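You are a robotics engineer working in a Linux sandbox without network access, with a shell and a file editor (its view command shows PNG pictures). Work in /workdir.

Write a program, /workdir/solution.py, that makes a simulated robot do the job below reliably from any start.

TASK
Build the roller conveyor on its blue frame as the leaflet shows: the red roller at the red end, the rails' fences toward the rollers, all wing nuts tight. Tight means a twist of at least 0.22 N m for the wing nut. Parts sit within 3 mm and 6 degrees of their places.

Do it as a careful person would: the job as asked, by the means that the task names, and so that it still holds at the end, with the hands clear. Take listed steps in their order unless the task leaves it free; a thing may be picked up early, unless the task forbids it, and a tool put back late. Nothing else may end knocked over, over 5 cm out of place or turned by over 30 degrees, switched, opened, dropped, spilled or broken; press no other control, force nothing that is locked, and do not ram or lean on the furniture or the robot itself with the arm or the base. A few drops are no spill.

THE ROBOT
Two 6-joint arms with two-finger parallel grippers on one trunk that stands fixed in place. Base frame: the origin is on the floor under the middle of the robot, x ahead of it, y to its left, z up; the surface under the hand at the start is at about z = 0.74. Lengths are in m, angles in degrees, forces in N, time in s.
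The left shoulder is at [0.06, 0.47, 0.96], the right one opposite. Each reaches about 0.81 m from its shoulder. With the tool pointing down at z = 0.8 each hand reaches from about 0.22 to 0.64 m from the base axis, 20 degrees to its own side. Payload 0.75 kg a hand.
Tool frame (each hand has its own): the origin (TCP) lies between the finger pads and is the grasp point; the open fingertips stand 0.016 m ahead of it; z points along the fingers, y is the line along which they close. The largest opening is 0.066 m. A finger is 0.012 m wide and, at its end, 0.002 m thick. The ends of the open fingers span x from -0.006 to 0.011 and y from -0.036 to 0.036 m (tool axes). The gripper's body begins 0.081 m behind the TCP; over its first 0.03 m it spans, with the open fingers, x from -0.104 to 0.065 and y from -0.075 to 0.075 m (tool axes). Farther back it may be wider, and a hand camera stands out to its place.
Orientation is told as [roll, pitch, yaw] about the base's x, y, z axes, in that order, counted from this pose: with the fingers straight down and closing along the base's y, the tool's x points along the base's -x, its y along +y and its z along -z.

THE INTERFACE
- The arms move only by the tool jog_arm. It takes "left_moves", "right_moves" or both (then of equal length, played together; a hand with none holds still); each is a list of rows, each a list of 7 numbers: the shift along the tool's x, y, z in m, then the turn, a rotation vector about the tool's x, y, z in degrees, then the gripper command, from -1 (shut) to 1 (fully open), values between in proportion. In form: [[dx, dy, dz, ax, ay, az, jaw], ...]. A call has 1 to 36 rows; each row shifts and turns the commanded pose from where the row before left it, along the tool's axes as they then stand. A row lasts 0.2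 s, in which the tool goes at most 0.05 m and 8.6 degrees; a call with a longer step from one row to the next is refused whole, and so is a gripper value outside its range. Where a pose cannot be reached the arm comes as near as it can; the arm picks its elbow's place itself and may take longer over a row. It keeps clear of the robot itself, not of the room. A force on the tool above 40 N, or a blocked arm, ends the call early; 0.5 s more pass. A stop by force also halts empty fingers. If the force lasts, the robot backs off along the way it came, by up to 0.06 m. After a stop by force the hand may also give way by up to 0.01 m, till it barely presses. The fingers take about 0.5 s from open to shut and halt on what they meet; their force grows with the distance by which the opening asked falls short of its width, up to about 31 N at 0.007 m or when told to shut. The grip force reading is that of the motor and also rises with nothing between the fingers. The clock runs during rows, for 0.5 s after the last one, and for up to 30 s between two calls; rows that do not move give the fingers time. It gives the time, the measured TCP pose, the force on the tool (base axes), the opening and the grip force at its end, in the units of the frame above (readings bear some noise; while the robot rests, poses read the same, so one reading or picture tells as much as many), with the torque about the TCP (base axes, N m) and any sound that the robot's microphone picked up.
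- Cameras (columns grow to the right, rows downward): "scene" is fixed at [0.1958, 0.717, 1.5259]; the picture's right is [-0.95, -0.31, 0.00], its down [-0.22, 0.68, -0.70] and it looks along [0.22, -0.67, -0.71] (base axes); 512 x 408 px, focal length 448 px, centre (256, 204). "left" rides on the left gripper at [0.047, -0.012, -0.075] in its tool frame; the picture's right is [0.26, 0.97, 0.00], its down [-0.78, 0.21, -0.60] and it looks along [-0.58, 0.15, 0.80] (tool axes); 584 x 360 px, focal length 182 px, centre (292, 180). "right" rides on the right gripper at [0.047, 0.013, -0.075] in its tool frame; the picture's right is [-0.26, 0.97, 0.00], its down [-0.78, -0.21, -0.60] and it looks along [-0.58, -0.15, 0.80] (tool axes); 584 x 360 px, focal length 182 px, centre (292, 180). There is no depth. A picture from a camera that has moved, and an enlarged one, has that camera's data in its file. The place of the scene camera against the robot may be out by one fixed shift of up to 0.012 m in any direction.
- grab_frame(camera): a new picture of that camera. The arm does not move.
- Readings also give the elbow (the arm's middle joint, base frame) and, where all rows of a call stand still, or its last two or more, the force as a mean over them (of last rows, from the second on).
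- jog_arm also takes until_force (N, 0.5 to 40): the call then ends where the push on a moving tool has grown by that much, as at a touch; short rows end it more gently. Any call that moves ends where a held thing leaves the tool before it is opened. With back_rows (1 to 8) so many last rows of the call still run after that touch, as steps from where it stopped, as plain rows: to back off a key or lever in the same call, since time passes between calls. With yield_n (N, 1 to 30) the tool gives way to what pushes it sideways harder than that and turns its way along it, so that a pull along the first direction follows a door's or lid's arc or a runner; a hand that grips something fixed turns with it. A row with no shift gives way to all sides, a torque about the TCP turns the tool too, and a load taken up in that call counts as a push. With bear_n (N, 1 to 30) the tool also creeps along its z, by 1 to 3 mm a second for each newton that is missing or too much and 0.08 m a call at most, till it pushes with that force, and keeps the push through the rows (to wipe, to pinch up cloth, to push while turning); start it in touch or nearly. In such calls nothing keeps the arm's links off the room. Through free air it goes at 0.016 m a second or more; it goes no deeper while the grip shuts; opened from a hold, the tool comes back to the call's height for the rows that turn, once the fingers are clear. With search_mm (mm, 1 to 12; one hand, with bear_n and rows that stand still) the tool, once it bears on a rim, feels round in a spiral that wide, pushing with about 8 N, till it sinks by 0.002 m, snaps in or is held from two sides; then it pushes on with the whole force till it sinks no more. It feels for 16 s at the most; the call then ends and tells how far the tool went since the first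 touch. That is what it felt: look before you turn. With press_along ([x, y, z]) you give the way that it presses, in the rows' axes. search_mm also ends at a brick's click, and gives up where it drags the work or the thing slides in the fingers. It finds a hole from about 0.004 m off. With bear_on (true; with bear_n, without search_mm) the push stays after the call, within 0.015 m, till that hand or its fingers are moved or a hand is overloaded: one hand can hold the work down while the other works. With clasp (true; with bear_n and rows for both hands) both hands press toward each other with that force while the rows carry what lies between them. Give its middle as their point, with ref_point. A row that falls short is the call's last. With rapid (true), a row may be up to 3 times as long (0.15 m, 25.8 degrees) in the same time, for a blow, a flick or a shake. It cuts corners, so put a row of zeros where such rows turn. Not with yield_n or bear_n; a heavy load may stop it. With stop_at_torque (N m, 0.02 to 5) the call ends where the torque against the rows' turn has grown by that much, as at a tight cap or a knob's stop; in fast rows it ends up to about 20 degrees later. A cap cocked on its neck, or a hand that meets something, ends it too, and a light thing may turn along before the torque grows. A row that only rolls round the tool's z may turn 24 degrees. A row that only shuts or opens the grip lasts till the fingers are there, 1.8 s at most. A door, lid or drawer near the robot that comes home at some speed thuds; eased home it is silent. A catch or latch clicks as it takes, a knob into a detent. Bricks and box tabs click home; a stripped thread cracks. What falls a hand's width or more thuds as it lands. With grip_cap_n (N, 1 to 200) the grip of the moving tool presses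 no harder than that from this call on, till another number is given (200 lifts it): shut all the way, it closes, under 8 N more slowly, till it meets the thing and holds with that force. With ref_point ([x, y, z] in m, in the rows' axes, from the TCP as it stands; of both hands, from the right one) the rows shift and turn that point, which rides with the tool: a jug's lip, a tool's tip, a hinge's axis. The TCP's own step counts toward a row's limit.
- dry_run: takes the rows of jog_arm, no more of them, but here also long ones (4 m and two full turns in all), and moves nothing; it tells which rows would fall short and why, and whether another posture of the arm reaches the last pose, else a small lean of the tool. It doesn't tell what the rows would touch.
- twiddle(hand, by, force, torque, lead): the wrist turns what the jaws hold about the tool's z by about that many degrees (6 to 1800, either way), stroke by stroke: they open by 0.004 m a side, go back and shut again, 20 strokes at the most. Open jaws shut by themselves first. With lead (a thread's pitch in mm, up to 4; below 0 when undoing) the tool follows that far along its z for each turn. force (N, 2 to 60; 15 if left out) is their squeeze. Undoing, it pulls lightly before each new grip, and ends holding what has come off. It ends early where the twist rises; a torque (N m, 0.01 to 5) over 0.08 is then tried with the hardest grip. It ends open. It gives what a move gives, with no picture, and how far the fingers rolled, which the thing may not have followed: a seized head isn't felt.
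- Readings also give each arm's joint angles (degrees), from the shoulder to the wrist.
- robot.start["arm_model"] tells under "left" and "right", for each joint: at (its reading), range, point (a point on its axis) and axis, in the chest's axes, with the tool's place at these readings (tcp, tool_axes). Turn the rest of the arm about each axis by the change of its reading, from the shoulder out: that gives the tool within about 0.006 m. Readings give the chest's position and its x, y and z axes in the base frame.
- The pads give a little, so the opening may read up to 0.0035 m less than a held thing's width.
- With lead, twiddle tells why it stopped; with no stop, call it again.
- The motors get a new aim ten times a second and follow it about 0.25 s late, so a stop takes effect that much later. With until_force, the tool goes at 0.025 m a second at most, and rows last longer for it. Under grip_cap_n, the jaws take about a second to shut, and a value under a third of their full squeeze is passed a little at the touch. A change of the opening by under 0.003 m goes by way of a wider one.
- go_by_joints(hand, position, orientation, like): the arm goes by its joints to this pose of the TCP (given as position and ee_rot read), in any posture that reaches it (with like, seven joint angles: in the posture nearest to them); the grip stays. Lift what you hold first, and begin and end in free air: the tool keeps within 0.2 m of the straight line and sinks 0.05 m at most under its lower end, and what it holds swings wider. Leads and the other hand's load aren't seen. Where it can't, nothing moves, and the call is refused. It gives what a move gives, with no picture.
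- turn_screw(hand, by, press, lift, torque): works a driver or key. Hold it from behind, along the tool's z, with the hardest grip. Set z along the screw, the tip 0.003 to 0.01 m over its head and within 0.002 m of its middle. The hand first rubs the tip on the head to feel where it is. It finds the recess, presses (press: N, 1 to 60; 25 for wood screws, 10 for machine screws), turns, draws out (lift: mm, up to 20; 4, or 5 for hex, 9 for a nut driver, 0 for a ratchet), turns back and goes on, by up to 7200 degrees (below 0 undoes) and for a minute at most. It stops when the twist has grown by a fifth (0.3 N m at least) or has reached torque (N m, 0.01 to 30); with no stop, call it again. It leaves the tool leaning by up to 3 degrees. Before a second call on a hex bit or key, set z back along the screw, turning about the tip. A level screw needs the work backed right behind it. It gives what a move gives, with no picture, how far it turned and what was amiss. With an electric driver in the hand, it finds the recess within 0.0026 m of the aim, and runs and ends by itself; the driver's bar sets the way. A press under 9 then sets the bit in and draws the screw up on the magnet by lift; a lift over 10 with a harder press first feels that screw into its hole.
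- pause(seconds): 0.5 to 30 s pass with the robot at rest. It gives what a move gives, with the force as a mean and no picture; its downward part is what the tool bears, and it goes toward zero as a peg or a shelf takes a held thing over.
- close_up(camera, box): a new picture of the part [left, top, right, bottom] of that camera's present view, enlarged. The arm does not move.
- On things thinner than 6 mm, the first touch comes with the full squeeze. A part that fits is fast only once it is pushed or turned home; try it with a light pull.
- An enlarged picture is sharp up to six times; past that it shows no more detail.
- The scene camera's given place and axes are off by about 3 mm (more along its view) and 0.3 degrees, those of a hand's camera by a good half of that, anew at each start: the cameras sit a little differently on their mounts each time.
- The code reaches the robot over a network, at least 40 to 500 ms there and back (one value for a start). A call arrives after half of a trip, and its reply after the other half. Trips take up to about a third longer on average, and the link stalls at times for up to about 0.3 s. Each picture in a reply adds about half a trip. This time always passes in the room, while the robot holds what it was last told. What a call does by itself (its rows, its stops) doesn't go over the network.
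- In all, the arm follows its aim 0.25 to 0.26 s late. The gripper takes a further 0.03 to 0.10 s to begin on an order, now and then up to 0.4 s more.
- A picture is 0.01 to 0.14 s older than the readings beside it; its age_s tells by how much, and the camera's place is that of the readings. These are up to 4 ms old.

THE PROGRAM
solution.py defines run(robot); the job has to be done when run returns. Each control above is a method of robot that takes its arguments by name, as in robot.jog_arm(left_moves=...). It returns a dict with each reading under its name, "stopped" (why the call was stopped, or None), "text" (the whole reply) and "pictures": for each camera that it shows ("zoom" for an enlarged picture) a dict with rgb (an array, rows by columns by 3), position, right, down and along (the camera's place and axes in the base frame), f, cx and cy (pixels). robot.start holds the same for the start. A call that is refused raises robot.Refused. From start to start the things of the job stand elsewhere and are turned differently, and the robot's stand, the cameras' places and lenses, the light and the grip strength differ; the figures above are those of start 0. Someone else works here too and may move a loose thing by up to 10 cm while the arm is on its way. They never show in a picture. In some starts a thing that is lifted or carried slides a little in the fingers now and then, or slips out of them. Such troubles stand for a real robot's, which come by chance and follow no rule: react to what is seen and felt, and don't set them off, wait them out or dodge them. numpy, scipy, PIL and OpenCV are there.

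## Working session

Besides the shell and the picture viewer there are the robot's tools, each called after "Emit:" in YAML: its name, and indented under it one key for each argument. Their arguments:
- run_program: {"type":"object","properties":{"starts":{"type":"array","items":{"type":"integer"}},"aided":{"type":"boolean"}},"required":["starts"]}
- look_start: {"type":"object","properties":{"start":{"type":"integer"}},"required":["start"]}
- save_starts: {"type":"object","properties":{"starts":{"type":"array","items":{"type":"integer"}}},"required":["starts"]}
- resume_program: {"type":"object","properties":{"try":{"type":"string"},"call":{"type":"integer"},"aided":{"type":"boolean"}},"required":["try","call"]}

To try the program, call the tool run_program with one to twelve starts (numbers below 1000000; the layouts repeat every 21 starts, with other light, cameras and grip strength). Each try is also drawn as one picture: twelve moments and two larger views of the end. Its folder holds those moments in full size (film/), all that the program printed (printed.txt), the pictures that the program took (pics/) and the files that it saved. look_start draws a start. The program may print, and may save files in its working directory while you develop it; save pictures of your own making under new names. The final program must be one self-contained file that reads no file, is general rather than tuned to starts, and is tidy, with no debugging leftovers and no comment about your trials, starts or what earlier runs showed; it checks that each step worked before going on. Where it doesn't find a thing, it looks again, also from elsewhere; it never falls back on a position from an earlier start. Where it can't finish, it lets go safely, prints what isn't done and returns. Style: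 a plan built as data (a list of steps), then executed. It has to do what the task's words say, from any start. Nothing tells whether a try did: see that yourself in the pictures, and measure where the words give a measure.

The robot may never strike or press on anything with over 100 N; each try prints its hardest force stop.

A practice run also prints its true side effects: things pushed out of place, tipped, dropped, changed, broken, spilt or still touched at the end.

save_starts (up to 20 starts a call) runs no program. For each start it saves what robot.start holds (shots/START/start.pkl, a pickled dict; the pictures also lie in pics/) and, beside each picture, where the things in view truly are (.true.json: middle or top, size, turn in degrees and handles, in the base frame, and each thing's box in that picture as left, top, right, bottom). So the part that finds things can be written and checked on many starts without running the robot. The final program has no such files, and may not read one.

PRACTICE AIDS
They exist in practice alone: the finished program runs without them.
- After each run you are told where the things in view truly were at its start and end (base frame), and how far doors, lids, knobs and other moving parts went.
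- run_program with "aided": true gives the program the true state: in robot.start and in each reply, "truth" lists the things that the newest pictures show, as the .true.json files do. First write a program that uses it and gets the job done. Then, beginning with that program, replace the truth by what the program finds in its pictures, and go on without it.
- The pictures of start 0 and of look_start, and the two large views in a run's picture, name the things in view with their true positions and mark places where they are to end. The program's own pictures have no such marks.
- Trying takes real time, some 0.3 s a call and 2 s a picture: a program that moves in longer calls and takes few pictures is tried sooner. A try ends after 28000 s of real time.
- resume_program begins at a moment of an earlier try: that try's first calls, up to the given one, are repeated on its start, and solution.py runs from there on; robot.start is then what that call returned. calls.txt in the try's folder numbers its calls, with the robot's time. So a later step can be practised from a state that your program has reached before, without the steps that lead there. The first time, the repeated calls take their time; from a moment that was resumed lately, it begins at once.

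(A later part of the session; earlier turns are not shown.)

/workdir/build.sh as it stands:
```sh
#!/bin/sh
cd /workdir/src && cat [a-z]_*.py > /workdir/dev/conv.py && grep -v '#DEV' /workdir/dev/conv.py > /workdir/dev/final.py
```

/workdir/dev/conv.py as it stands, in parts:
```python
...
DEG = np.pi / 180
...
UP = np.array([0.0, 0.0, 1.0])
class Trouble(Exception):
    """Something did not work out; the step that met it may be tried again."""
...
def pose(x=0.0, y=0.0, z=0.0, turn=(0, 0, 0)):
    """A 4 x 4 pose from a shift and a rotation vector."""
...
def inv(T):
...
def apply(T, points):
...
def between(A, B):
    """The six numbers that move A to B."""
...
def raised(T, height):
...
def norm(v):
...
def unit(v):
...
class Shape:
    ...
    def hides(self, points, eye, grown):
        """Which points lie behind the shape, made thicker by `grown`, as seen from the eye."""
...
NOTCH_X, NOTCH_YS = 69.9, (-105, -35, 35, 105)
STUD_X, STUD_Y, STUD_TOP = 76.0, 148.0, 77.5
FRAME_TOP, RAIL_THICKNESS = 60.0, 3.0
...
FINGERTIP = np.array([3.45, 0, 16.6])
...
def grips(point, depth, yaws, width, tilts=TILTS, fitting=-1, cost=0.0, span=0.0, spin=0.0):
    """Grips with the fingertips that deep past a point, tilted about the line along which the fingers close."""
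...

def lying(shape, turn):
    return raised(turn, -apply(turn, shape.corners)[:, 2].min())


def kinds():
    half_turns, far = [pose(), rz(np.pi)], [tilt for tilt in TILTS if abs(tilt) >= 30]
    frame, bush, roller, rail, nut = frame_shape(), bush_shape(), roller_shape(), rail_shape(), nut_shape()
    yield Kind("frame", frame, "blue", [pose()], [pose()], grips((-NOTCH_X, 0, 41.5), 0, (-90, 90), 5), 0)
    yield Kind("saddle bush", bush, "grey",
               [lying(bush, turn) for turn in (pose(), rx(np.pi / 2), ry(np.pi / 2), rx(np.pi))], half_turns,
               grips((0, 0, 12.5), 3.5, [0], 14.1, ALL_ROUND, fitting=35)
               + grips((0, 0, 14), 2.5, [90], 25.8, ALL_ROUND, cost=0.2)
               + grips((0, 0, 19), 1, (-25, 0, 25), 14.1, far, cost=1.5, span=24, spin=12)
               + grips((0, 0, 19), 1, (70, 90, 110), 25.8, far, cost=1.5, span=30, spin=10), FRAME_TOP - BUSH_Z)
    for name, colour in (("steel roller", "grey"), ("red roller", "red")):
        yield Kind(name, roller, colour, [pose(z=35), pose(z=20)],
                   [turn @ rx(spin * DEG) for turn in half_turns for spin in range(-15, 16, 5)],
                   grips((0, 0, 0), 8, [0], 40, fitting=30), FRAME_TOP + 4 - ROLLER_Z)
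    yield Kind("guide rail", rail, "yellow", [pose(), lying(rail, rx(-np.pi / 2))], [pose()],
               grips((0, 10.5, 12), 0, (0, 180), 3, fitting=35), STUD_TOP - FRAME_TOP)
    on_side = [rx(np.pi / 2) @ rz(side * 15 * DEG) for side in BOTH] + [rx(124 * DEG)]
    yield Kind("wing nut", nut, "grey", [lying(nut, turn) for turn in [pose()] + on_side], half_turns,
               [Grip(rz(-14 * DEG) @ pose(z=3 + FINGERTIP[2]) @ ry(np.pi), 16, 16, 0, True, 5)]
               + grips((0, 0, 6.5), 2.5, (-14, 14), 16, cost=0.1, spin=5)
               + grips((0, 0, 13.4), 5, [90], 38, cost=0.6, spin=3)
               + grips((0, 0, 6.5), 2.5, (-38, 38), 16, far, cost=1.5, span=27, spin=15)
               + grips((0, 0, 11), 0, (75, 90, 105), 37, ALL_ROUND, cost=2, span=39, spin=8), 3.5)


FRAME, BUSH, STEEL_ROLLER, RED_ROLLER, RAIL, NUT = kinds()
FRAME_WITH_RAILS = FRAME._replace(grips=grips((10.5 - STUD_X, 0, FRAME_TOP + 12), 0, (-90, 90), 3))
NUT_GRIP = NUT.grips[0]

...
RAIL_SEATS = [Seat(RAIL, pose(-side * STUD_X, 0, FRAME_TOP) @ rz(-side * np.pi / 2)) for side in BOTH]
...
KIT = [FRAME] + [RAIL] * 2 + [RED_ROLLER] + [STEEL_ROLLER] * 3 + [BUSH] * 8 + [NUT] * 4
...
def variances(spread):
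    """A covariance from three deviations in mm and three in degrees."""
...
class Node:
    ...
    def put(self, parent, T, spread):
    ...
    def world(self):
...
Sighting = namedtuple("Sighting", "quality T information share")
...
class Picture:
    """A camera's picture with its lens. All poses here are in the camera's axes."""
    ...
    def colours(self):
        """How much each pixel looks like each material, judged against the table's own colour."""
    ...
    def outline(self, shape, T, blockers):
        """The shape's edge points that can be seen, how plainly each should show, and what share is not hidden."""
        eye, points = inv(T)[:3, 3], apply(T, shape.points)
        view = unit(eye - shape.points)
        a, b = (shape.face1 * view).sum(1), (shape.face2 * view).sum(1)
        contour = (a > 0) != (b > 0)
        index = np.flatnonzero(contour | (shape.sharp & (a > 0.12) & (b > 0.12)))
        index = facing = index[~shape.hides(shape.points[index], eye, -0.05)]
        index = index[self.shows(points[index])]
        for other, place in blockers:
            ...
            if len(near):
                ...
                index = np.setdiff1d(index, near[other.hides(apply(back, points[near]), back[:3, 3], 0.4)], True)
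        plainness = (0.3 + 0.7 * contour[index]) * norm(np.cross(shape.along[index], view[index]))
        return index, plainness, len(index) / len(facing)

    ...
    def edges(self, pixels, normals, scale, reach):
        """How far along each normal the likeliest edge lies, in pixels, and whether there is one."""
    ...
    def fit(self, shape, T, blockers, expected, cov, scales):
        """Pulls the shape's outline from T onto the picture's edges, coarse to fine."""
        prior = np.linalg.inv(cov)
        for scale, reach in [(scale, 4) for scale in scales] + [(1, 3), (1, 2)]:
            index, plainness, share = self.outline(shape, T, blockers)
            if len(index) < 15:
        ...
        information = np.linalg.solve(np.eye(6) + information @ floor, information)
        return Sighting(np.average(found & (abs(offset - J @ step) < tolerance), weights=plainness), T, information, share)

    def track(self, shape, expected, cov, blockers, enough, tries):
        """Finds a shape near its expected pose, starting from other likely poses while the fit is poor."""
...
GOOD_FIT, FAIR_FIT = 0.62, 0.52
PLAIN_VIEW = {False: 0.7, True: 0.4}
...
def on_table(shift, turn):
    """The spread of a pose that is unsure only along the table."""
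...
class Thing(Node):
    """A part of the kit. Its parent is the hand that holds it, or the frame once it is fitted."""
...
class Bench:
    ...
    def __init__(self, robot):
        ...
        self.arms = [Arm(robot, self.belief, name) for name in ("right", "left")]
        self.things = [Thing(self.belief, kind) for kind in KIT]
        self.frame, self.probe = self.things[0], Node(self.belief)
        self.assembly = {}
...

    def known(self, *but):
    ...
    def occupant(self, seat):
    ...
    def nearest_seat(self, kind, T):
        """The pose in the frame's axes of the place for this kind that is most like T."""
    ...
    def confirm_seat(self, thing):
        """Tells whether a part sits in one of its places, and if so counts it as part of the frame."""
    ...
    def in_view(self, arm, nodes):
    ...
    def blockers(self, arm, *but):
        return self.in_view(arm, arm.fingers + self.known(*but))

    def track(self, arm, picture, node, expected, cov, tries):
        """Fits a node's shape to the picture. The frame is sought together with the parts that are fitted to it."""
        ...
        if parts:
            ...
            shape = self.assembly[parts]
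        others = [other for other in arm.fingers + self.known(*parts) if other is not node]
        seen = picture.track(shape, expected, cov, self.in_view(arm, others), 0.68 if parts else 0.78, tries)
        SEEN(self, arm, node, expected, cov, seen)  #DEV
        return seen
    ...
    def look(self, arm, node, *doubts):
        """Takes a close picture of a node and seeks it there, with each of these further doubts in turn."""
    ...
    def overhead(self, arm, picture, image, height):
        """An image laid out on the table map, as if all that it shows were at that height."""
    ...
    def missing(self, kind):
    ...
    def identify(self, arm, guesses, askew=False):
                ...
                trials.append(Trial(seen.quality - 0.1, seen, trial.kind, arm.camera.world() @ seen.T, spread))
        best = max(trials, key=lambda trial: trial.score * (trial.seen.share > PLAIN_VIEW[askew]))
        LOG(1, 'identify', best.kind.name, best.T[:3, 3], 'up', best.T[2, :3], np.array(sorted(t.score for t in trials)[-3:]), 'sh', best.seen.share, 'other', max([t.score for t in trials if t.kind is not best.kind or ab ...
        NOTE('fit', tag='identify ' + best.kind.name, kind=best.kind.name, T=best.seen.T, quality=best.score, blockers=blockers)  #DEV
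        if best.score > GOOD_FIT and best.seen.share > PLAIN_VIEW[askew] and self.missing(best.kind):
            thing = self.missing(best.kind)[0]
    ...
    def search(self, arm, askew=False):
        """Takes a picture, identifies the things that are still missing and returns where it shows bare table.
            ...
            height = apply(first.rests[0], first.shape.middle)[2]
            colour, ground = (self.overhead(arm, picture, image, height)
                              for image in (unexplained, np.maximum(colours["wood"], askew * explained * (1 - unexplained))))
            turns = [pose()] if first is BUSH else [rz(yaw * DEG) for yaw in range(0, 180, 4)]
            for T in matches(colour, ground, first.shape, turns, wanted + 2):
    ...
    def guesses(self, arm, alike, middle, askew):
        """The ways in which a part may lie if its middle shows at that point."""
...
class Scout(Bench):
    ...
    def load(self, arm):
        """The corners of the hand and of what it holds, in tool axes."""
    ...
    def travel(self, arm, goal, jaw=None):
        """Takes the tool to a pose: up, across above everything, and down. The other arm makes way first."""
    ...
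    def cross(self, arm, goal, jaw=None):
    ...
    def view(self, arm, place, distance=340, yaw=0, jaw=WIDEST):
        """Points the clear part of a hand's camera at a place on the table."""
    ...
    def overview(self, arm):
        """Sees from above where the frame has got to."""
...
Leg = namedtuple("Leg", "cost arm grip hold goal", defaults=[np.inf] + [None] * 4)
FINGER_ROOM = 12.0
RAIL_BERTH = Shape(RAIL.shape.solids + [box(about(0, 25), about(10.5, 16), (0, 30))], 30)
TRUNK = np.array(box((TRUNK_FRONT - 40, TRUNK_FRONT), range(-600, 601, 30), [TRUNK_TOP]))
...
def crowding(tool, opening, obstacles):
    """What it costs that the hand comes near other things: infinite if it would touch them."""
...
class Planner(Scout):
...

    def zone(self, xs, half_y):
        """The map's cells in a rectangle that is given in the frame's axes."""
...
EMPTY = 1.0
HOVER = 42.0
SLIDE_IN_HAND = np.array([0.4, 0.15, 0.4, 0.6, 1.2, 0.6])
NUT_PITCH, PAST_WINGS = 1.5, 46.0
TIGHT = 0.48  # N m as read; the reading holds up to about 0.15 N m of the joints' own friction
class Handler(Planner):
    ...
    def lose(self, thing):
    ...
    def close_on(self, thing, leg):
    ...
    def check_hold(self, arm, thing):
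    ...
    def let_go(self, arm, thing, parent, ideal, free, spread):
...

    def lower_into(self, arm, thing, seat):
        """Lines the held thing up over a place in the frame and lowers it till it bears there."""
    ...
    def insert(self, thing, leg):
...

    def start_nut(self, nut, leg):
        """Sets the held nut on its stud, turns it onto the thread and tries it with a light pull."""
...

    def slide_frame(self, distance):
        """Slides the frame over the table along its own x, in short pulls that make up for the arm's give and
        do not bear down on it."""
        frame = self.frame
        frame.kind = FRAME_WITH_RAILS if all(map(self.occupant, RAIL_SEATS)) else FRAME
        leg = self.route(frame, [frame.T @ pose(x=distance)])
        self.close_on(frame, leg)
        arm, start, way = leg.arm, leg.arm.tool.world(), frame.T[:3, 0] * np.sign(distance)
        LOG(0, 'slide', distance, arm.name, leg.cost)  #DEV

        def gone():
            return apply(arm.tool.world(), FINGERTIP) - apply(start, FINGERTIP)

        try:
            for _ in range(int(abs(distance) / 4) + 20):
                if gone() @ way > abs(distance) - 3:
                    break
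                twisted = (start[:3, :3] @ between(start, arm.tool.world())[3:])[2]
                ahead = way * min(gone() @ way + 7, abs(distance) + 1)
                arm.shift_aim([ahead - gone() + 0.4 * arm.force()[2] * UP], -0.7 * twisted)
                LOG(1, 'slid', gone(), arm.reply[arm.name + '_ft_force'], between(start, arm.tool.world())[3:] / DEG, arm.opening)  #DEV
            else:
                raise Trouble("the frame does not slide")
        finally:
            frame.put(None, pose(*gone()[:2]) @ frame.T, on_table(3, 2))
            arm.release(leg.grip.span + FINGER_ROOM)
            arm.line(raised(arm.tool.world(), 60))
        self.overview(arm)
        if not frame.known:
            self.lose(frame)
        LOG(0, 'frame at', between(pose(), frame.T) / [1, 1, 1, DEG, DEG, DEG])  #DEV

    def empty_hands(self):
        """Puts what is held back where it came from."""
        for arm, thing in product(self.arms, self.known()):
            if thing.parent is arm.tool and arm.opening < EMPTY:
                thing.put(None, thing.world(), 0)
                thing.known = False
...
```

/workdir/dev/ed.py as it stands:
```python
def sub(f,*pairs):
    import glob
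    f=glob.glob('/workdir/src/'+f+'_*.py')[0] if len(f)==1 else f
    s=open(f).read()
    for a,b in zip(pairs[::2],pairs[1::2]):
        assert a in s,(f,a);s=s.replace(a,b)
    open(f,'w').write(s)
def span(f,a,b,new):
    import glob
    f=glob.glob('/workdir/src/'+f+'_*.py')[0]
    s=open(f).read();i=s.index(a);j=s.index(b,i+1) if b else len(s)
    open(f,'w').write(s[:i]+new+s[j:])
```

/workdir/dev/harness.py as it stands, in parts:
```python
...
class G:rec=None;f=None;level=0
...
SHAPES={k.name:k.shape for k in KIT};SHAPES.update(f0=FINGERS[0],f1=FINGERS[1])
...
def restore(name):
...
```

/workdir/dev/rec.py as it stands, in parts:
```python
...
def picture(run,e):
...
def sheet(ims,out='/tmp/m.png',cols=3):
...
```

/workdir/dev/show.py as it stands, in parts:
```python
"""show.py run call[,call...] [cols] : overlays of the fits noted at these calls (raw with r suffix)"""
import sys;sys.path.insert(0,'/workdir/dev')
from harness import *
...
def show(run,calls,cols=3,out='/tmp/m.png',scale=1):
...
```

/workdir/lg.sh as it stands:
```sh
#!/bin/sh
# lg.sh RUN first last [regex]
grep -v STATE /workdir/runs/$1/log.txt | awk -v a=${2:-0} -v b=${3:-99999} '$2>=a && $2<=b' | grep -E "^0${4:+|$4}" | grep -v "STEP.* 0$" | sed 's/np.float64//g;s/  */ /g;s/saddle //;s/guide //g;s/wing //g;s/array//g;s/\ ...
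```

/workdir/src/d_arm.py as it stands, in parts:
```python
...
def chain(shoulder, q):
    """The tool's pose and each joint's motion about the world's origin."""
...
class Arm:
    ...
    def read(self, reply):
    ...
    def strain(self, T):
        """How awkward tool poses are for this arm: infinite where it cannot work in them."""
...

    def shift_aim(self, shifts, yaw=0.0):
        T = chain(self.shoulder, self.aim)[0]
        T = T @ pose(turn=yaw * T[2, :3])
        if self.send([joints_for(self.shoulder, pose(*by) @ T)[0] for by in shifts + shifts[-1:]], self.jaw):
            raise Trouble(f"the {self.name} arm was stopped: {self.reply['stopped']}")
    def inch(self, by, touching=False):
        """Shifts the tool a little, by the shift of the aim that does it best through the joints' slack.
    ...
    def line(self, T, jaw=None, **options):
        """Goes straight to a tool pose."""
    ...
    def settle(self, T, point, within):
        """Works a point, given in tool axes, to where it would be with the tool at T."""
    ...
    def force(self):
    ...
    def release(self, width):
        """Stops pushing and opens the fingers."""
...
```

```bash
cd /workdir && cp -r src /tmp/src_022 && cat > /tmp/e1.py <<'EOF'
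import sys;sys.path.insert(0,'/workdir/dev')
from ed import *
sub('e','''        plainness = (0.3 + 0.7 * contour[index]) * norm(np.cross(shape.along[index], view[index]))
''','''        beside = shape.points[index] + 0.5 * (shape.face1[index] + shape.face2[index])
        free = contour[index] & ~shape.hides(eye + 5 * (beside - eye), eye, 0)
        plainness = (0.3 + 0.7 * free) * norm(np.cross(shape.along[index], view[index]))
''','''        return Sighting(np.average(found & (abs(offset - J @ step) < tolerance), weights=plainness), T, information, share)
''','''        on_edge = found & (abs(offset - J @ step) < tolerance)
        overall, crosswise = np.average(on_edge, weights=plainness), plainness * (abs(shape.along[index, 0]) < 0.8)
        ends = (crosswise @ on_edge + 6 * overall) / (crosswise.sum() + 6)
        return Sighting(min(overall, 1.4 * ends), T, information, share)
''','''"""Pulls the shape's outline from T onto the picture's edges, coarse to fine."""''',
'''"""Pulls the shape's outline from T onto the picture's edges, coarse to fine.

        The quality is the share of the outline that ends on edges. A long part must match with its ends too.
        """''')
sub('f','''        best = max(trials, key=lambda trial: trial.score * (trial.seen.share > PLAIN_VIEW[askew]))
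''','''        best = max(trials, key=lambda trial: trial.score * (trial.seen.share > 0.25))
        ray = unit(apply(best.seen.T, best.kind.shape.middle))
        new = all(norm(np.cross(ray, apply(T, shape.middle))) > 14 for shape, T in self.in_view(arm, self.known(self.frame)))
''','''if best.score > GOOD_FIT and best.seen.share > PLAIN_VIEW[askew] and self.missing(best.kind):''',
'''if new and best.score > GOOD_FIT and best.seen.share > PLAIN_VIEW[askew] and self.missing(best.kind):''')
EOF
python /tmp/e1.py && ./build.sh && cat dev/show.py && ./lg.sh 022_start13 0 130 "identify.*rail|match" | head -40
```

```text
"""show.py run call[,call...] [cols] : overlays of the fits noted at these calls (raw with r suffix)"""
import sys;sys.path.insert(0,'/workdir/dev')
from harness import *
from rec import *
def overlay(p,items,blockers=(),k=1,im=None):
    if im is None:im=cv2.resize(p.rgb.astype(np.uint8),None,fx=k,fy=k,interpolation=cv2.INTER_CUBIC)
    for shape,T,*col in items:
        i=p.outline(shape,T,blockers)[0]
        for u,v in (p.pixels(apply(T,shape.points[i]))+.5)*k-.5:cv2.circle(im,(int(u*16),int(v*16)),10,col[0] if col else(0,255,0),-1,cv2.LINE_AA,4)
    return im
def show(run,calls,cols=3,out='/tmp/m.png',scale=1):
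    L=load(run);pics={e[1]:e for e in L if e[0] in('grab_frame','close_up')};ims=[]
    for c in calls:
        raw=str(c).endswith('r');n=int(str(c).rstrip('ra'));n=max(k for k in pics if k<=n);p=Picture(picture(run,pics[n]));im=p.rgb.astype(np.uint8).copy();y=14
        cv2.putText(im,f'{n}',(4,y),0,.5,(255,255,0),1,cv2.LINE_AA)
        for e in L:
            if e[0]=='fit' and e[1]==n and not raw:
                k=e[2];bl=[(SHAPES[s],T) for s,T in k['blockers']]
                if k.get('T0') is not None and k['quality']<.6:overlay(p,[(SHAPES[k['kind']],k['T0'],(255,0,255))],bl,im=im)
                if str(c).endswith('a'):overlay(p,[(s_,T_,(0,255,255)) for s_,T_ in bl],im=im)
                overlay(p,[(SHAPES[k['kind']],k['T'])],bl,im=im);cv2.putText(im,f"{k['tag']} {k['quality']:.2f}",(44,y),0,.5,(255,255,0),1,cv2.LINE_AA);y+=15
        ims.append(im if scale==1 else cv2.resize(im,None,fx=scale,fy=scale,interpolation=cv2.INTER_AREA))
    sheet(ims,out,cols)
if __name__=='__main__':show(sys.argv[1],sys.argv[2].split(','),int(sys.argv[3]) if len(sys.argv)>3 else 3,scale=float(sys.argv[4]) if len(sys.argv)>4 else 1)
3 8s match [513 -27] 0.61
13 26s match [402 225] 0.27
14 26s match [474 219] 0.50
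15 26s match [684 9] 0.38
16 26s match [666 -75] 0.35
17 26s match [444 -285] 0.33
18 26s match [540 -297] 0.31
19 26s match [468 -258] 0.93
20 26s match [546 -267] 0.91
21 26s match [567 -372] 0.81
22 26s match [648 -117] 0.81
23 26s match [447 -399] 0.72
24 26s match [429 -357] 0.71
25 26s match [438 -297] 0.71
26 26s match [561 -351] 0.57
27 26s match [426 -336] 0.51
28 26s match [537 189] 0.47
29 26s match [540 -246] 0.44
30 26s match [402 207] 0.43
31 26s match [465 -237] 0.42
32 26s match [516 -465] 0.40
35 49s match [297 -63] 0.83
36 49s identify rail [297 -63 0] up [0 0 1] [0.94 0.94 0.94] sh 1.00 other 0 6
36 49s match [366 -99] 0.42
37 49s identify rail [366 -99 0] up [0 0 1] [0.65 0.65 0.66] sh 0.93 other 0 6
37 49s match [300 -237] 0.37
37 49s match [291 111] 0.34
37 49s match [330 195] 0.40
38 49s match [357 -450] 0.38
39 49s match [339 -336] 0.35
40 49s match [450 -456] 0.35
41 49s match [291 -315] 0.79
42 49s match [345 -312] 0.78
43 49s match [357 -390] 0.77
44 49s match [330 213] 0.71
45 49s match [435 -294] 0.71
48 65s match [507 -486] 0.38
49 65s match [342 -483] 0.38
50 65s match [225 -144] 0.37
51 65s match [222 -384] 0.37
```

```bash
cd /workdir && export OMP_NUM_THREADS=1 OPENBLAS_NUM_THREADS=1 && cat > dev/requal.py <<'EOF'
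import sys;sys.path.insert(0,'/workdir/dev')
from show import *
import collections
R=collections.defaultdict(list)
for run in sys.argv[1:]:
    L=load(run);pics={e[1]:e for e in L if e[0] in('grab_frame','close_up')}
    for e in L:
        if e[0]=='fit' and e[2]['quality']>.4 and (e[2]['kind']!='frame' or e[1]<190):
            n=e[1];k=e[2];p=Picture(picture(run,pics[n]));sh=SHAPES[k['kind']];T=k['T'];bl=[(SHAPES[s],T) for s,T in k['blockers']]
            s=p.fit(sh,T,bl,T,variances([.05]*6),[])
            R[(k['kind'],'id' if 'identify' in k['tag'] else 'held' if k.get('held') else 'free')].append((k['quality'],s.quality,run[9:],n))
for key,v in sorted(R.items()):
    a=np.array([x[:2] for x in v])
    print(key,len(v),'old',np.percentile(a[:,0],[2,10,50]),'new',np.percentile(a[:,1],[2,10,50]))
    print('    ',[(round(float(v[j][0]),2),round(float(v[j][1]),2),v[j][2],v[j][3]) for j in np.argsort(a[:,1]-a[:,0])[:5] if v[j][1]<.6])
EOF
python dev/requal.py 022_start13 022_start1 022_start10 022_start5
```

```text
('f0', 'held') 16 old [0.91 0.95 0.98] new [0. 0. 0.]
     [(1.0, 0.0, '1', 89), (1.0, 0.0, '5', 100), (1.0, 0.0, '13', 9), (1.0, 0.0, '5', 11), (0.99, 0.0, '5', 102)]
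('f1', 'held') 16 old [0.8  0.83 0.94] new [0. 0. 0.]
     [(1.0, 0.0, '10', 9), (1.0, 0.0, '1', 11), (0.96, 0.0, '5', 102), (0.95, 0.0, '10', 11), (0.94, 0.0, '1', 89)]
('frame', 'free') 84 old [0.67 0.72 0.81] new [0.61 0.73 0.82]
     [(0.87, 0.0, '5', 51)]
('guide rail', 'free') 44 old [0.59 0.73 0.89] new [0.48 0.57 0.93]
     [(0.83, 0.48, '13', 117), (0.78, 0.46, '13', 121), (0.86, 0.57, '13', 833), (0.85, 0.59, '13', 135), (0.79, 0.58, '13', 835)]
('guide rail', 'held') 92 old [0.54 0.76 0.85] new [0.35 0.45 0.9 ]
     [(0.74, 0.4, '13', 893), (0.75, 0.43, '13', 879), (0.77, 0.45, '13', 128), (0.71, 0.42, '13', 874), (0.65, 0.35, '13', 862)]
('guide rail', 'id') 17 old [0.41 0.45 0.63] new [0.11 0.27 0.56]
     [(0.52, 0.07, '13', 911), (0.66, 0.32, '13', 37), (0.47, 0.19, '10', 50), (0.53, 0.34, '13', 920), (0.63, 0.46, '13', 929)]
('red roller', 'free') 66 old [0.62 0.76 0.9 ] new [0.48 0.66 0.91]
     [(0.81, 0.46, '13', 602), (0.79, 0.53, '10', 609), (0.77, 0.55, '10', 700), (0.61, 0.43, '10', 703)]
('red roller', 'held') 85 old [0.77 0.82 0.87] new [0.76 0.82 0.87]
     []
('red roller', 'id') 7 old [0.54 0.56 0.76] new [0.28 0.34 0.8 ]
     [(0.54, 0.27, '10', 14), (0.58, 0.38, '13', 14)]
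('saddle bush', 'free') 120 old [0.74 0.81 0.89] new [0.8  0.85 0.92]
     []
('saddle bush', 'held') 180 old [0.79 0.83 0.93] new [0.8  0.86 0.94]
     []
('saddle bush', 'id') 41 old [0.79 0.83 0.9 ] new [0.81 0.84 0.91]
     []
('steel roller', 'id') 16 old [0.41 0.42 0.82] new [0.23 0.25 0.84]
     [(0.47, 0.27, '10', 74), (0.42, 0.23, '10', 81), (0.42, 0.24, '10', 77), (0.41, 0.26, '13', 16)]
('wing nut', 'free') 229 old [0.52 0.76 0.87] new [0.5  0.75 0.87]
     [(0.53, 0.49, '5', 1009)]
('wing nut', 'held') 96 old [0.66 0.77 0.9 ] new [0.66 0.75 0.89]
     []
('wing nut', 'id') 22 old [0.42 0.48 0.83] new [0.41 0.5  0.83]
     [(0.42, 0.37, '1', 30)]
```

```bash
cd /workdir && export OMP_NUM_THREADS=1 && python - <<'EOF'
import sys;sys.path.insert(0,'/workdir/dev')
from show import *
show('022_start10',['609','700','703'],3,'/tmp/a.png',.8);show('022_start13',['602','37','35'],3,'/tmp/b.png',.8)
sheet([np.array(Image.open(f)) for f in('/tmp/a.png','/tmp/b.png')],cols=1)
EOF
./lg.sh 022_start10 690 712 "see"
```

```text
694 937s see red roller q 0.91 sh 0.73 chi 0 [-0 0 0] [-0.2 0.4 0.1]
697 940s see red roller q 0.92 sh 0.88 chi 2 [2 0.7 0.4] [-0.1 0.3 0.2]
697 940s fitted steel roller [1.8 0.63 0.53 -0.01 0.25 0.18]
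697 940s pick red roller [390 -262 20] right cost 0.02 lean 0 w 40 to [384 -138 50]
700 949s see red roller q 0.77 sh 0.83 chi 0 [-0.1 -0 0.2] [0 0 0.1]
703 952s see red roller q 0.61 sh 0.70 chi 2 [0 -0.4 -0.5] [0 -0 0]
707 956s see red roller q 0.89 sh 0.68 chi 2 [-0 0.2 -1.3] [-0.7 0.3 0.1]
709 961s see red roller q 0.83 sh 0.69 chi 1 [0.1 0.2 -0.1] [0.2 0.2 -0 ]
710 961s see frame q 0.73 sh 0.09 chi 2 [-0 0.4 -0.4] [0.1 0 0.3]
712 962s see red roller q 0.84 sh 0.69 chi 0 [0 0.1 -0.1] [0.3 0.1 0 ]
```

View /tmp/m.png

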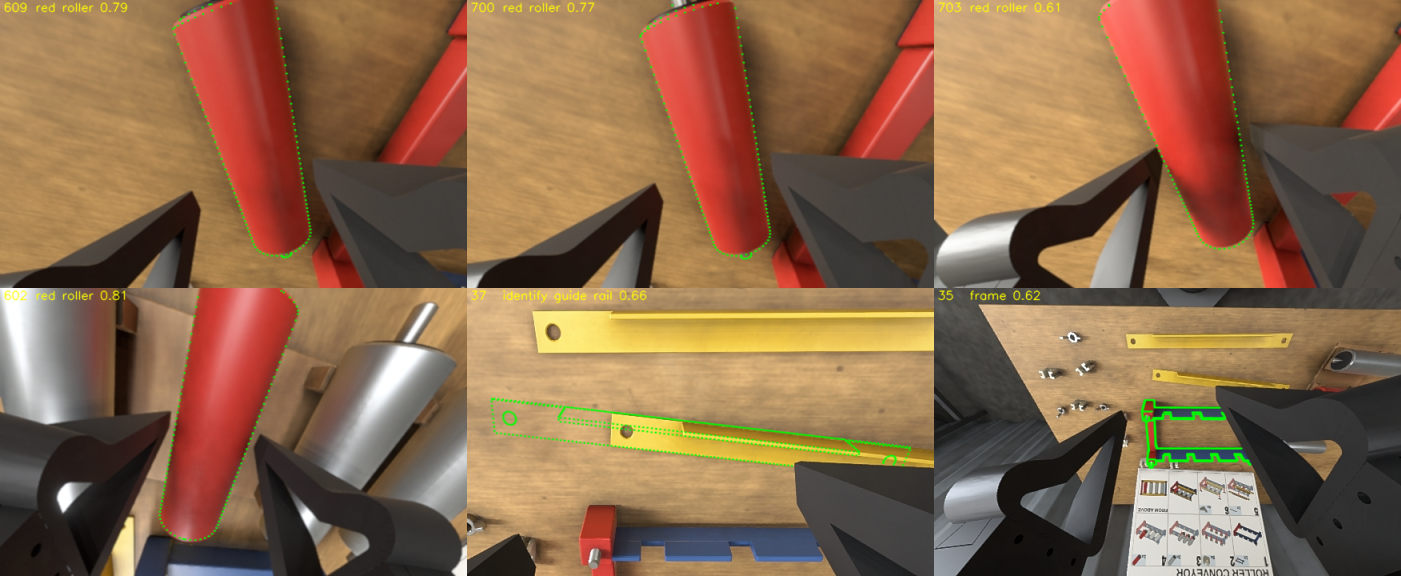

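```bash
cd /workdir && export OMP_NUM_THREADS=1 && cat > /tmp/e2.py <<'EOF'
import sys;sys.path.insert(0,'/workdir/dev')
from ed import *
sub('e','''        overall, crosswise = np.average(on_edge, weights=plainness), plainness * (abs(shape.along[index, 0]) < 0.8)
        ends = (crosswise @ on_edge + 6 * overall) / (crosswise.sum() + 6)
        return Sighting(min(overall, 1.4 * ends), T, information, share)
''','''        quality = np.average(on_edge, weights=plainness)
        if shape is RAIL.shape:
            crosswise = plainness * (abs(shape.along[index, 0]) < 0.8)
            quality = min(quality, 1.4 * (crosswise @ on_edge + 6 * quality) / (crosswise.sum() + 6))
        return Sighting(quality, T, information, share)
''','A long part must match with its ends too.','A rail must match with its ends too.')
sub('f','''            colour, ground = (self.overhead(arm, picture, image, height)
                              for image in (unexplained, np.maximum(colours["wood"], askew * explained * (1 - unexplained))))
''','''            ground = open_view * np.maximum(colours["wood"], askew * explained * (1 - unexplained))
            colour, ground, visible = (self.overhead(arm, picture, image, height) for image in (unexplained, ground, open_view))
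            if first is RAIL:
                colour, ground = colour - 0.2 * ground, ground + 1 - visible
''')
EOF
python /tmp/e2.py && ./build.sh && cat > dev/guess.py <<'EOF'
"""guess.py RUN...: first guesses for rails on the recorded survey pictures against the final belief"""
import sys;sys.path.insert(0,'/workdir/dev')
from show import *
G.level=-1
class B(Builder):
    def snap(s,arm,*a):return s.pic
    def identify(s,arm,guesses,askew=False):
        T=guesses[1][1];R=min(s.rails,key=lambda R:abs((inv(R)@T)[1,3]));d=(inv(R)@T)[:2,3]
        s.txt+=' (%d %d)'%tuple(d)
for run in sys.argv[1:]:
    b=restore(f'/workdir/runs/{run}/state_0.pkl');b.__class__=B;b.txt=''
    b.rails=[t.T for t in b.things if t.kind is RAIL]
    for t in b.things:t.known=t.kind is not RAIL
    end=int([l for l in open(f'/workdir/runs/{run}/log.txt') if 'STATE 0' in l][0].split()[1])
    for e in load(run):
        if e[1]>end:break
        if e[0]=='jog_arm':
            arm=b.arms['left_moves' in e[2]];arm.read(e[3])
        if e[0]=='grab_frame':
            b.pic=Picture(picture(run,e));b.search(b.arms[e[2]['camera']=='left'])
    print(run,b.txt,flush=True)
EOF
python dev/guess.py 022_start{1,3,4,5,10,11} & python dev/guess.py 022_start{12,13,15,17,18,29}; wait
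```

```text
022_start1  (-193 0) (-10 0) (-10 3) (163 1) (163 2) (167 -6) (7 1) (-1 1) (172 1) (-2 -32)
022_start12  (5 2) (-169 0) (180 2) (-164 -1) (5 2) (-169 0) (-6 3) (-178 -2) (5 32) (-12 3) (-185 -2) (38 28) (-9 0) (2 0) (185 -4) (0 0) (174 2) (-175 0) (17 3) (45 -22) (192 3)
022_start13  (-84 1) (1 1) (75 3) (-99 3) (-172 3) (-10 4) (-184 6) (34 -19) (87 4) (10 1) (-87 4)
022_start15  (163 11) (-149 25) (-4 2) (-7 3) (167 -1) (-134 29) (7 0) (181 -3) (-1 3) (-37 1) (-174 -2)
022_start3  (-173 0) (7 0) (1 2) (-173 3) (10 3) (16 0) (-164 4) (19 5) (166 8) (1 5) (-173 3) (-4 4) (170 6) (-1 1) (173 3) (-176 0) (10 3) (-164 1) (185 4)
022_start17  (-11 0) (-7 4) (166 -4) (4 4) (6 2) (-169 7) (180 -4) (13 4) (12 4) (184 -8)
022_start4  (3 0) (-2 3) (-170 -2) (171 4) (168 -4) (0 0) (0 3) (-173 -2) (171 -10) (-8 0) (-182 -2)
022_start18  (165 0) (-170 -1) (-8 0) (-6 1) (-180 -5) (164 -6) (-6 1) (-2 2) (171 6) (167 0) (5 1) (179 2)
022_start5  (-164 -3) (-1 3) (0 3) (-173 -2) (-176 3) (-182 3) (1 2) (0 3) (-173 -3) (175 6)
022_start29  (-3 2) (11 0) (167 -5) (0 0) (2 0) (-168 -9) (-6 33) (8 0) (182 8)
022_start10  (-167 -7) (-4 0) (0 4) (-174 6) (174 0) (-7 3) (-181 6) (2 4) (10 0) (-171 0) (177 0)
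022_start11  (-165 -4) (-172 4) (-6 1) (-9 4) (79 -27) (-9 1) (-184 6) (167 0) (5 5) (8 2) (179 0) (88 -27)
```

```bash
cd /workdir && grep -h BLOCKED runs/022_*/log.txt | wc -l; for r in 022_start1 022_start12; do ./lg.sh $r 0 9999 "down|inch" | grep -B7 BLOCKED | grep -v pick | head -48; done
```

```text
72
302 430s inch [-0.2 -0.41 -1.54] cmd [-1.7 1.09 -0.29] went [-0.61 -0.5 -1.19] F [7.7, 7.2, -1.0]
303 432s inch [0.4 0.06 -8 ] cmd [-1.6 0.06 -13 ] went [-0.03 0.86 -7 ] F [6.9, 7.1, 0.5]
303 432s down [0.33 -0.86 -26.18] [0.81 -0.58 0.34] [6.9, 7.1, 0.5]
304 434s inch [0.33 -0.86 -8 ] cmd [6.83 -2.36 -8 ] went [0.8 1.82 -1.64] F [-5.4, -5.1, 1.1]
304 434s down [-0.4 -2.74 -24.56] [0.7 -0.77 1.07] [-5.4, -5.1, 1.1]
305 435s inch [-0.4 -2.74 -8 ] cmd [-1.9 -1.74 -0.5 ] went [0.19 0.48 -0.25] F [9.4, 9.1, 4.7]
305 435s down [-0.64 -3.41 -24.39] [0.85 -1.28 0.92] [9.4, 9.1, 4.7]
306 435s BLOCKED [-0.66 -3.49 -24.32]
311 440s inch [-1.02 -1.51 -3.87] cmd [-0.52 -1.51 1.13] went [-0.3 -0.61 -2.58] F [6.6, 8.2, 0.7]
312 441s inch [-0.73 -0.92 -1.66] cmd [-2.73 1.58 3.34] went [-1.49 -1.64 -3.39] F [12.8, 12.2, -1.4]
315 443s inch [0.87 0.68 -2.44] cmd [1.87 -1.82 -7.44] went [-0.56 -0.73 -6.57] F [10.5, 12.6, -1.1]
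316 444s inch [1.36 1.37 3.14] cmd [0.36 1.87 -3.11] went [0.8 0.52 1.69] F [-6.9, -6.1, -0.9]
317 445s inch [0.63 0.86 1.68] cmd [-1.37 1.86 0.43] went [0.69 1.13 2.17] F [-10.2, -10.7, -1.5]
318 447s inch [-0.02 -0.24 -8 ] cmd [3.98 -2.74 -8 ] went [1.76 2.07 -0.72] F [-0.9, 0.4, 2.8]
318 447s down [-1.94 -2.46 -32.09] [0.5 -0.52 0.17] [-0.9, 0.4, 2.8]
319 447s BLOCKED [-1.94 -2.47 -32.01]
--
760 1159s inch [-0.46 0.99 -1.89] cmd [-0.46 0.49 0.61] went [-0.1 0 -0.3] F [9.5, -12.9, -5.3]
761 1160s inch [-0.37 0.99 -1.63] cmd [2.13 1.99 0.87] went [-0.69 0.4 -1.4 ] F [7.9, -14.9, -5.9]
762 1162s inch [0.22 0.64 -0.44] cmd [1.22 0.14 0.81] went [-0.19 0.49 0.1 ] F [3.7, -7.7, -6.8]
763 1163s inch [0.48 0.24 -8 ] cmd [-0.52 2.74 -15.5 ] went [0.56 0.65 -7.1 ] F [5.8, -11.5, -3.7]
763 1163s down [-0.04 -0.42 -12.67] [0.25 -0.14 -0.25] [5.8, -11.5, -3.7]
764 1165s inch [-0.04 -0.42 -8 ] cmd [-4.04 -5.92 -8 ] went [0.8 -2.09 0.1 ] F [-5.2, 10.8, -1.7]
764 1165s down [-0.87 1.72 -12.75] [0.01 0.19 -0.01] [-5.2, 10.8, -1.7]
765 1165s BLOCKED [-0.67 1.71 -12.76]
--
811 1220s down [-1.37 0.81 -16.7 ] [0.11 0.69 0.29] [-0.2, 0.1, 2.5]
812 1222s inch [-1.37 0.81 -8 ] cmd [-4.87 -3.19 -8 ] went [-0.05 0.57 -4.9 ] F [2.4, -0.4, 4.8]
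812 1222s down [-1.29 0.25 -11.82] [0.11 0.79 0.31] [2.4, -0.4, 4.8]
813 1224s inch [-1.29 0.25 -8 ] cmd [1.71 -1.75 -4.25] went [-0.01 -0.3 -1.52] F [-9.3, 11.3, 6.6]
813 1224s down [-1.23 0.43 -10.3 ] [0.01 0.59 0.41] [-9.3, 11.3, 6.6]
814 1226s inch [-1.23 0.43 -8 ] cmd [0.77 -1.07 -0.5 ] went [0.42 -0.14 0.06] F [-3.8, 5.0, 8.1]
814 1226s down [-1.41 0.27 -10.34] [-0.38 0.08 0.39] [-3.8, 5.0, 8.1]
815 1226s BLOCKED [-1.33 0.26 -10.32]
--
827 1238s down [-0.16 -0.1 -16.03] [0.53 0.52 -0.28] [-1.5, 3.4, 0.1]
828 1240s inch [-0.16 -0.1 -8 ] cmd [-1.16 -0.1 -9.25] went [0.12 -0.31 -3.7 ] F [-3.4, 4.8, 3.4]
828 1240s down [-0.35 0.22 -12.38] [0.71 0.63 -0.17] [-3.4, 4.8, 3.4]
829 1241s inch [-0.35 0.22 -8 ] cmd [0.15 0.72 -5.5 ] went [0.12 0.69 -2.81] F [4.7, -5.5, 11.0]
829 1241s down [-0.52 -0.46 -9.6 ] [0.82 0.63 -0.25] [4.7, -5.5, 11.0]
830 1243s inch [-0.52 -0.46 -8 ] cmd [0.98 -2.96 -0.5 ] went [0.11 -0.23 -0.03] F [-5.5, 5.7, 8.9]
830 1243s down [-0.4 -0.48 -9.54] [0.42 0.22 -0.17] [-5.5, 5.7, 8.9]
831 1243s BLOCKED [-0.33 -0.46 -9.53]
--
847 1260s down [-1.43 0.02 -16.66] [-0.05 -0.07 0.12] [4.6, -5.5, 2.0]
848 1261s inch [-1.43 0.02 -8 ] cmd [-4.93 -3.98 -6.75] went [0.42 0.48 -3.5 ] F [4.9, -3.2, 4.9]
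848 1261s down [-1.88 -0.49 -13.18] [0.04 -0.06 0.23] [4.9, -3.2, 4.9]
849 1263s inch [-1.88 -0.49 -8 ] cmd [-0.38 0.01 -4.25] went [-0.05 0.66 -2.69] F [8.8, -9.1, 7.1]
```

```bash
cd /workdir && export OMP_NUM_THREADS=1 && cat > /tmp/e3.py <<'EOF'
import sys;sys.path.insert(0,'/workdir/dev')
from ed import *
sub('b','''[pose()], [pose()], grips((-NOTCH_X, 0, 41.5), 0, (-90, 90), 5), 0)''','''[pose()], [pose()], [], 0)''',
'''FRAME_WITH_RAILS = FRAME._replace(grips=grips((10.5 - STUD_X, 0, FRAME_TOP + 12), 0, (-90, 90), 3))
''','',
'''def lying(shape, turn):''','''def frame_grips(end, fenced):
    """Grips that lean outward from one end of the frame: on the near post, or on the near rail's fence."""
    point, width, lean = ((10.5 - STUD_X, end * 95, FRAME_TOP + 12), 3, 17) if fenced else ((-STUD_X, end * STUD_Y, 38), 23.3, -2)
    return [grip for grip in grips(point, 0, (-90, 90), width) if -end * grip.T[1, 2] > np.sin(lean * DEG)]


def lying(shape, turn):''')
sub('d','''    def shift_aim(self, shifts, yaw=0.0):
        T = chain(self.shoulder, self.aim)[0]
        T = T @ pose(turn=yaw * T[2, :3])
''','''    def shift_aim(self, shifts):
        T = chain(self.shoulder, self.aim)[0]
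''')
sub('f','''        self.things = [Thing(self.belief, kind) for kind in KIT]
''','''        self.fingers = [finger for arm in self.arms for finger in arm.fingers]
        self.things = [Thing(self.belief, kind) for kind in KIT]
''','''        return self.in_view(arm, arm.fingers + self.known(*but))
''','''        return self.in_view(arm, [node for node in self.fingers + self.known() if node not in but])
''','''        others = [other for other in arm.fingers + self.known(*parts) if other is not node]
        seen = picture.track(shape, expected, cov, self.in_view(arm, others), 0.68 if parts else 0.78, tries)
''','''        seen = picture.track(shape, expected, cov, self.blockers(arm, node, *parts), 0.68 if parts else 0.78, tries)
''')
sub('h','''    def zone(self, xs, half_y):''','''    def handhold(self, arm, distance):
        """The easiest grip on the arm's own end of the frame for sliding it that far."""
        obstacles, legs = self.obstacles(self.frame), []
        for grip in frame_grips(arm.side * np.sign(self.frame.T[1, 1]), self.occupant(RAIL_SEATS[-1])):
            tools = [self.frame.T @ pose(x=x) @ grip.T for x in (0, distance)]
            pulling = pose(*self.frame.T[:3, 0] * np.sign(distance) * ARM_GIVE) @ tools[1]
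            cost = sum(crowding(tool, grip.span + FINGER_ROOM, obstacles) for tool in tools) + arm.strain(np.array([tools[0], pulling])).sum()
            legs.append(Leg(cost + self.variety * self.random.random(), arm, grip, grip.T))
        return min(Leg(), *legs, key=lambda leg: leg.cost)

    def zone(self, xs, half_y):''','''FINGER_ROOM = 12.0
''','''FINGER_ROOM, ARM_GIVE = 12.0, 20.0
''')
span('i','    def lower_into','    def start_nut','''    def way_in(self, thing, seat):
        """What is left of the held thing's way into a place in the frame, and whether it is as good as there."""
        way = (self.frame.T @ seat - thing.world())[:3, 3]
        return way, way[2] > -min(4, thing.kind.entry / 2)

    def sink(self, arm, thing, seat):
        """Lowers the held thing with a light push, working it sideways where it catches, till it goes no farther."""
        stalled = 0
        for _ in range(16):
            (x, y, z), home = self.way_in(thing, seat)
            if stalled > (0 if home else 3):
                return
            down = 4 - z if home else np.clip(0.8 * (LIGHT_PUSH - arm.force()[2]), -2, 7)
            arm.inch(np.array([x, y, 0]) * (1 + stalled / 2) - down * UP, touching=True)
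            LOG(1, 'down', self.way_in(thing, seat)[0], between(thing.world(), self.frame.T @ seat)[3:] / DEG, arm.force())  #DEV
            stalled = 0 if self.way_in(thing, seat)[0][2] > z + 1 else stalled + 1

    def lower_into(self, arm, thing, seat):
        """Lines the held thing up over a place in the frame and lowers it till it bears there."""
        def goal(height):
            return raised(self.frame.T @ seat, thing.kind.entry + height) @ inv(thing.T)

        self.travel(arm, goal(16))
        for _ in range(5):
            for height, within in ((9, (1.5, 1.5, 4)), (4.5, (0.5, 0.5, 3))):
                self.check_hold(arm, thing)
                if not self.look(arm, self.frame) and height == 9:
                    arm.line(goal(120))
                    if not self.look(arm, self.frame):
                        self.lose(self.frame)
                    arm.line(goal(height))
                if norm(between(arm.tool.world(), goal(0))[3:]) > 0.7 * DEG:
                    arm.line(goal(height))
                arm.settle(goal(height), thing.T[:3, 3], within)
            self.sink(arm, thing, seat)
            self.check_hold(arm, thing)
            way, home = self.way_in(thing, seat)
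            if home:
                return
            LOG(0, 'BLOCKED', way)  #DEV
            arm.line(raised(arm.tool.world(), thing.kind.entry + 9 + way[2]))
        raise Trouble(f"the {thing.kind.name} does not go in")

    def leave_in(self, arm, thing, seat):
        """Lets go of a thing in its place and sees that it stays there. A roller is first put midway between its bushes."""
        for _ in range(8 * (thing.shape is RED_ROLLER.shape)):
            way = self.way_in(thing, seat)[0] @ self.frame.T[:3, 0]
            LOG(1, 'centre', way, arm.force())  #DEV
            if abs(way) < 0.7:
                break
            arm.inch(way * self.frame.T[:3, 0] + 1.5 * UP, touching=True)
        self.let_go(arm, thing, self.frame, seat, (0, 0, 1, 0, 0, 0), (1, 1, 2, 2, 2, 2))
        LOG(0, 'fitted', thing.kind.name, between(seat, thing.T) / [1, 1, 1, DEG, DEG, DEG])  #DEV
        if not self.confirm_seat(thing):
            self.lose(thing)

    def insert(self, thing, leg):
        seat = self.nearest_seat(thing.kind, leg.goal)
        self.lower_into(leg.arm, thing, seat)
        self.leave_in(leg.arm, thing, seat)

''')
sub('i','''HOVER = 42.0
''','''HOVER = 42.0
LIGHT_PUSH, LIGHT_LIFT = 9.0, 3.0  # N
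''')
span('i','    def slide_frame','    def empty_hands','''    def slide_frame(self, distance):
        """Walks the frame over the table along its own x. Each hand takes an end, and the one that is behind pulls,
        giving way to whatever pushes it sideways or up."""
        frame, starts = self.frame, {}
        legs, way = [self.handhold(arm, distance) for arm in self.arms], frame.T[:3, 0] * np.sign(distance)
        LOG(0, 'slide', distance, [(leg.cost, leg.arm and (frame.T @ leg.hold)[:3, [0, 2]].T.ravel()) for leg in legs])  #DEV

        def gone(arm):
            return apply(arm.tool.world(), FINGERTIP) - starts[arm]

        try:
            for leg in sorted(legs, key=lambda leg: leg.arm not in self.out):
                self.close_on(frame, leg)
                starts[leg.arm], self.out = apply(leg.arm.tool.world(), FINGERTIP), []
            for _ in range(int(abs(distance) / 2) + 30):
                arm = min(starts, key=lambda arm: gone(arm) @ way)
                if gone(arm) @ way > abs(distance) - 3:
                    break
                push = arm.force() + LIGHT_LIFT * UP
                step = way * min(gone(arm) @ way + 7, abs(distance) + 1) - gone(arm) + 0.35 * (push - push @ way * way)
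                arm.shift_aim([step / 2, step])
                LOG(1, 'slid', arm.name, gone(arm), arm.force(), arm.opening)  #DEV
            else:
                raise Trouble("the frame does not slide")
        finally:
            self.out = list(self.arms)
            for arm in starts:
                frame.put(None, pose(*gone(arm)[:2] / 2) @ frame.T, on_table(3, 2))
                arm.release(arm.opening + FINGER_ROOM)
            for arm in starts:
                arm.line(raised(arm.tool.world(), 60))
        self.overview(arm)
        if not frame.known:
            self.lose(frame)
        LOG(0, 'frame at', between(pose(), frame.T) / [1, 1, 1, DEG, DEG, DEG])  #DEV

''')
EOF
python /tmp/e3.py && ./build.sh; grep -n "FRAME_WITH_RAILS" -r src dev/*.py | cut -c1-120
```

```text
dev/dry.py:19:        if any(t.kind is RAIL and t.parent for t in s.things):s.frame.kind=FRAME_WITH_RAILS
dev/harness.py:24:def ids():return {**{'k'+k.name:k for k in KIT},'kFR':FRAME_WITH_RAILS,**{'s'+k:v for k,v in SHAPES.it
```

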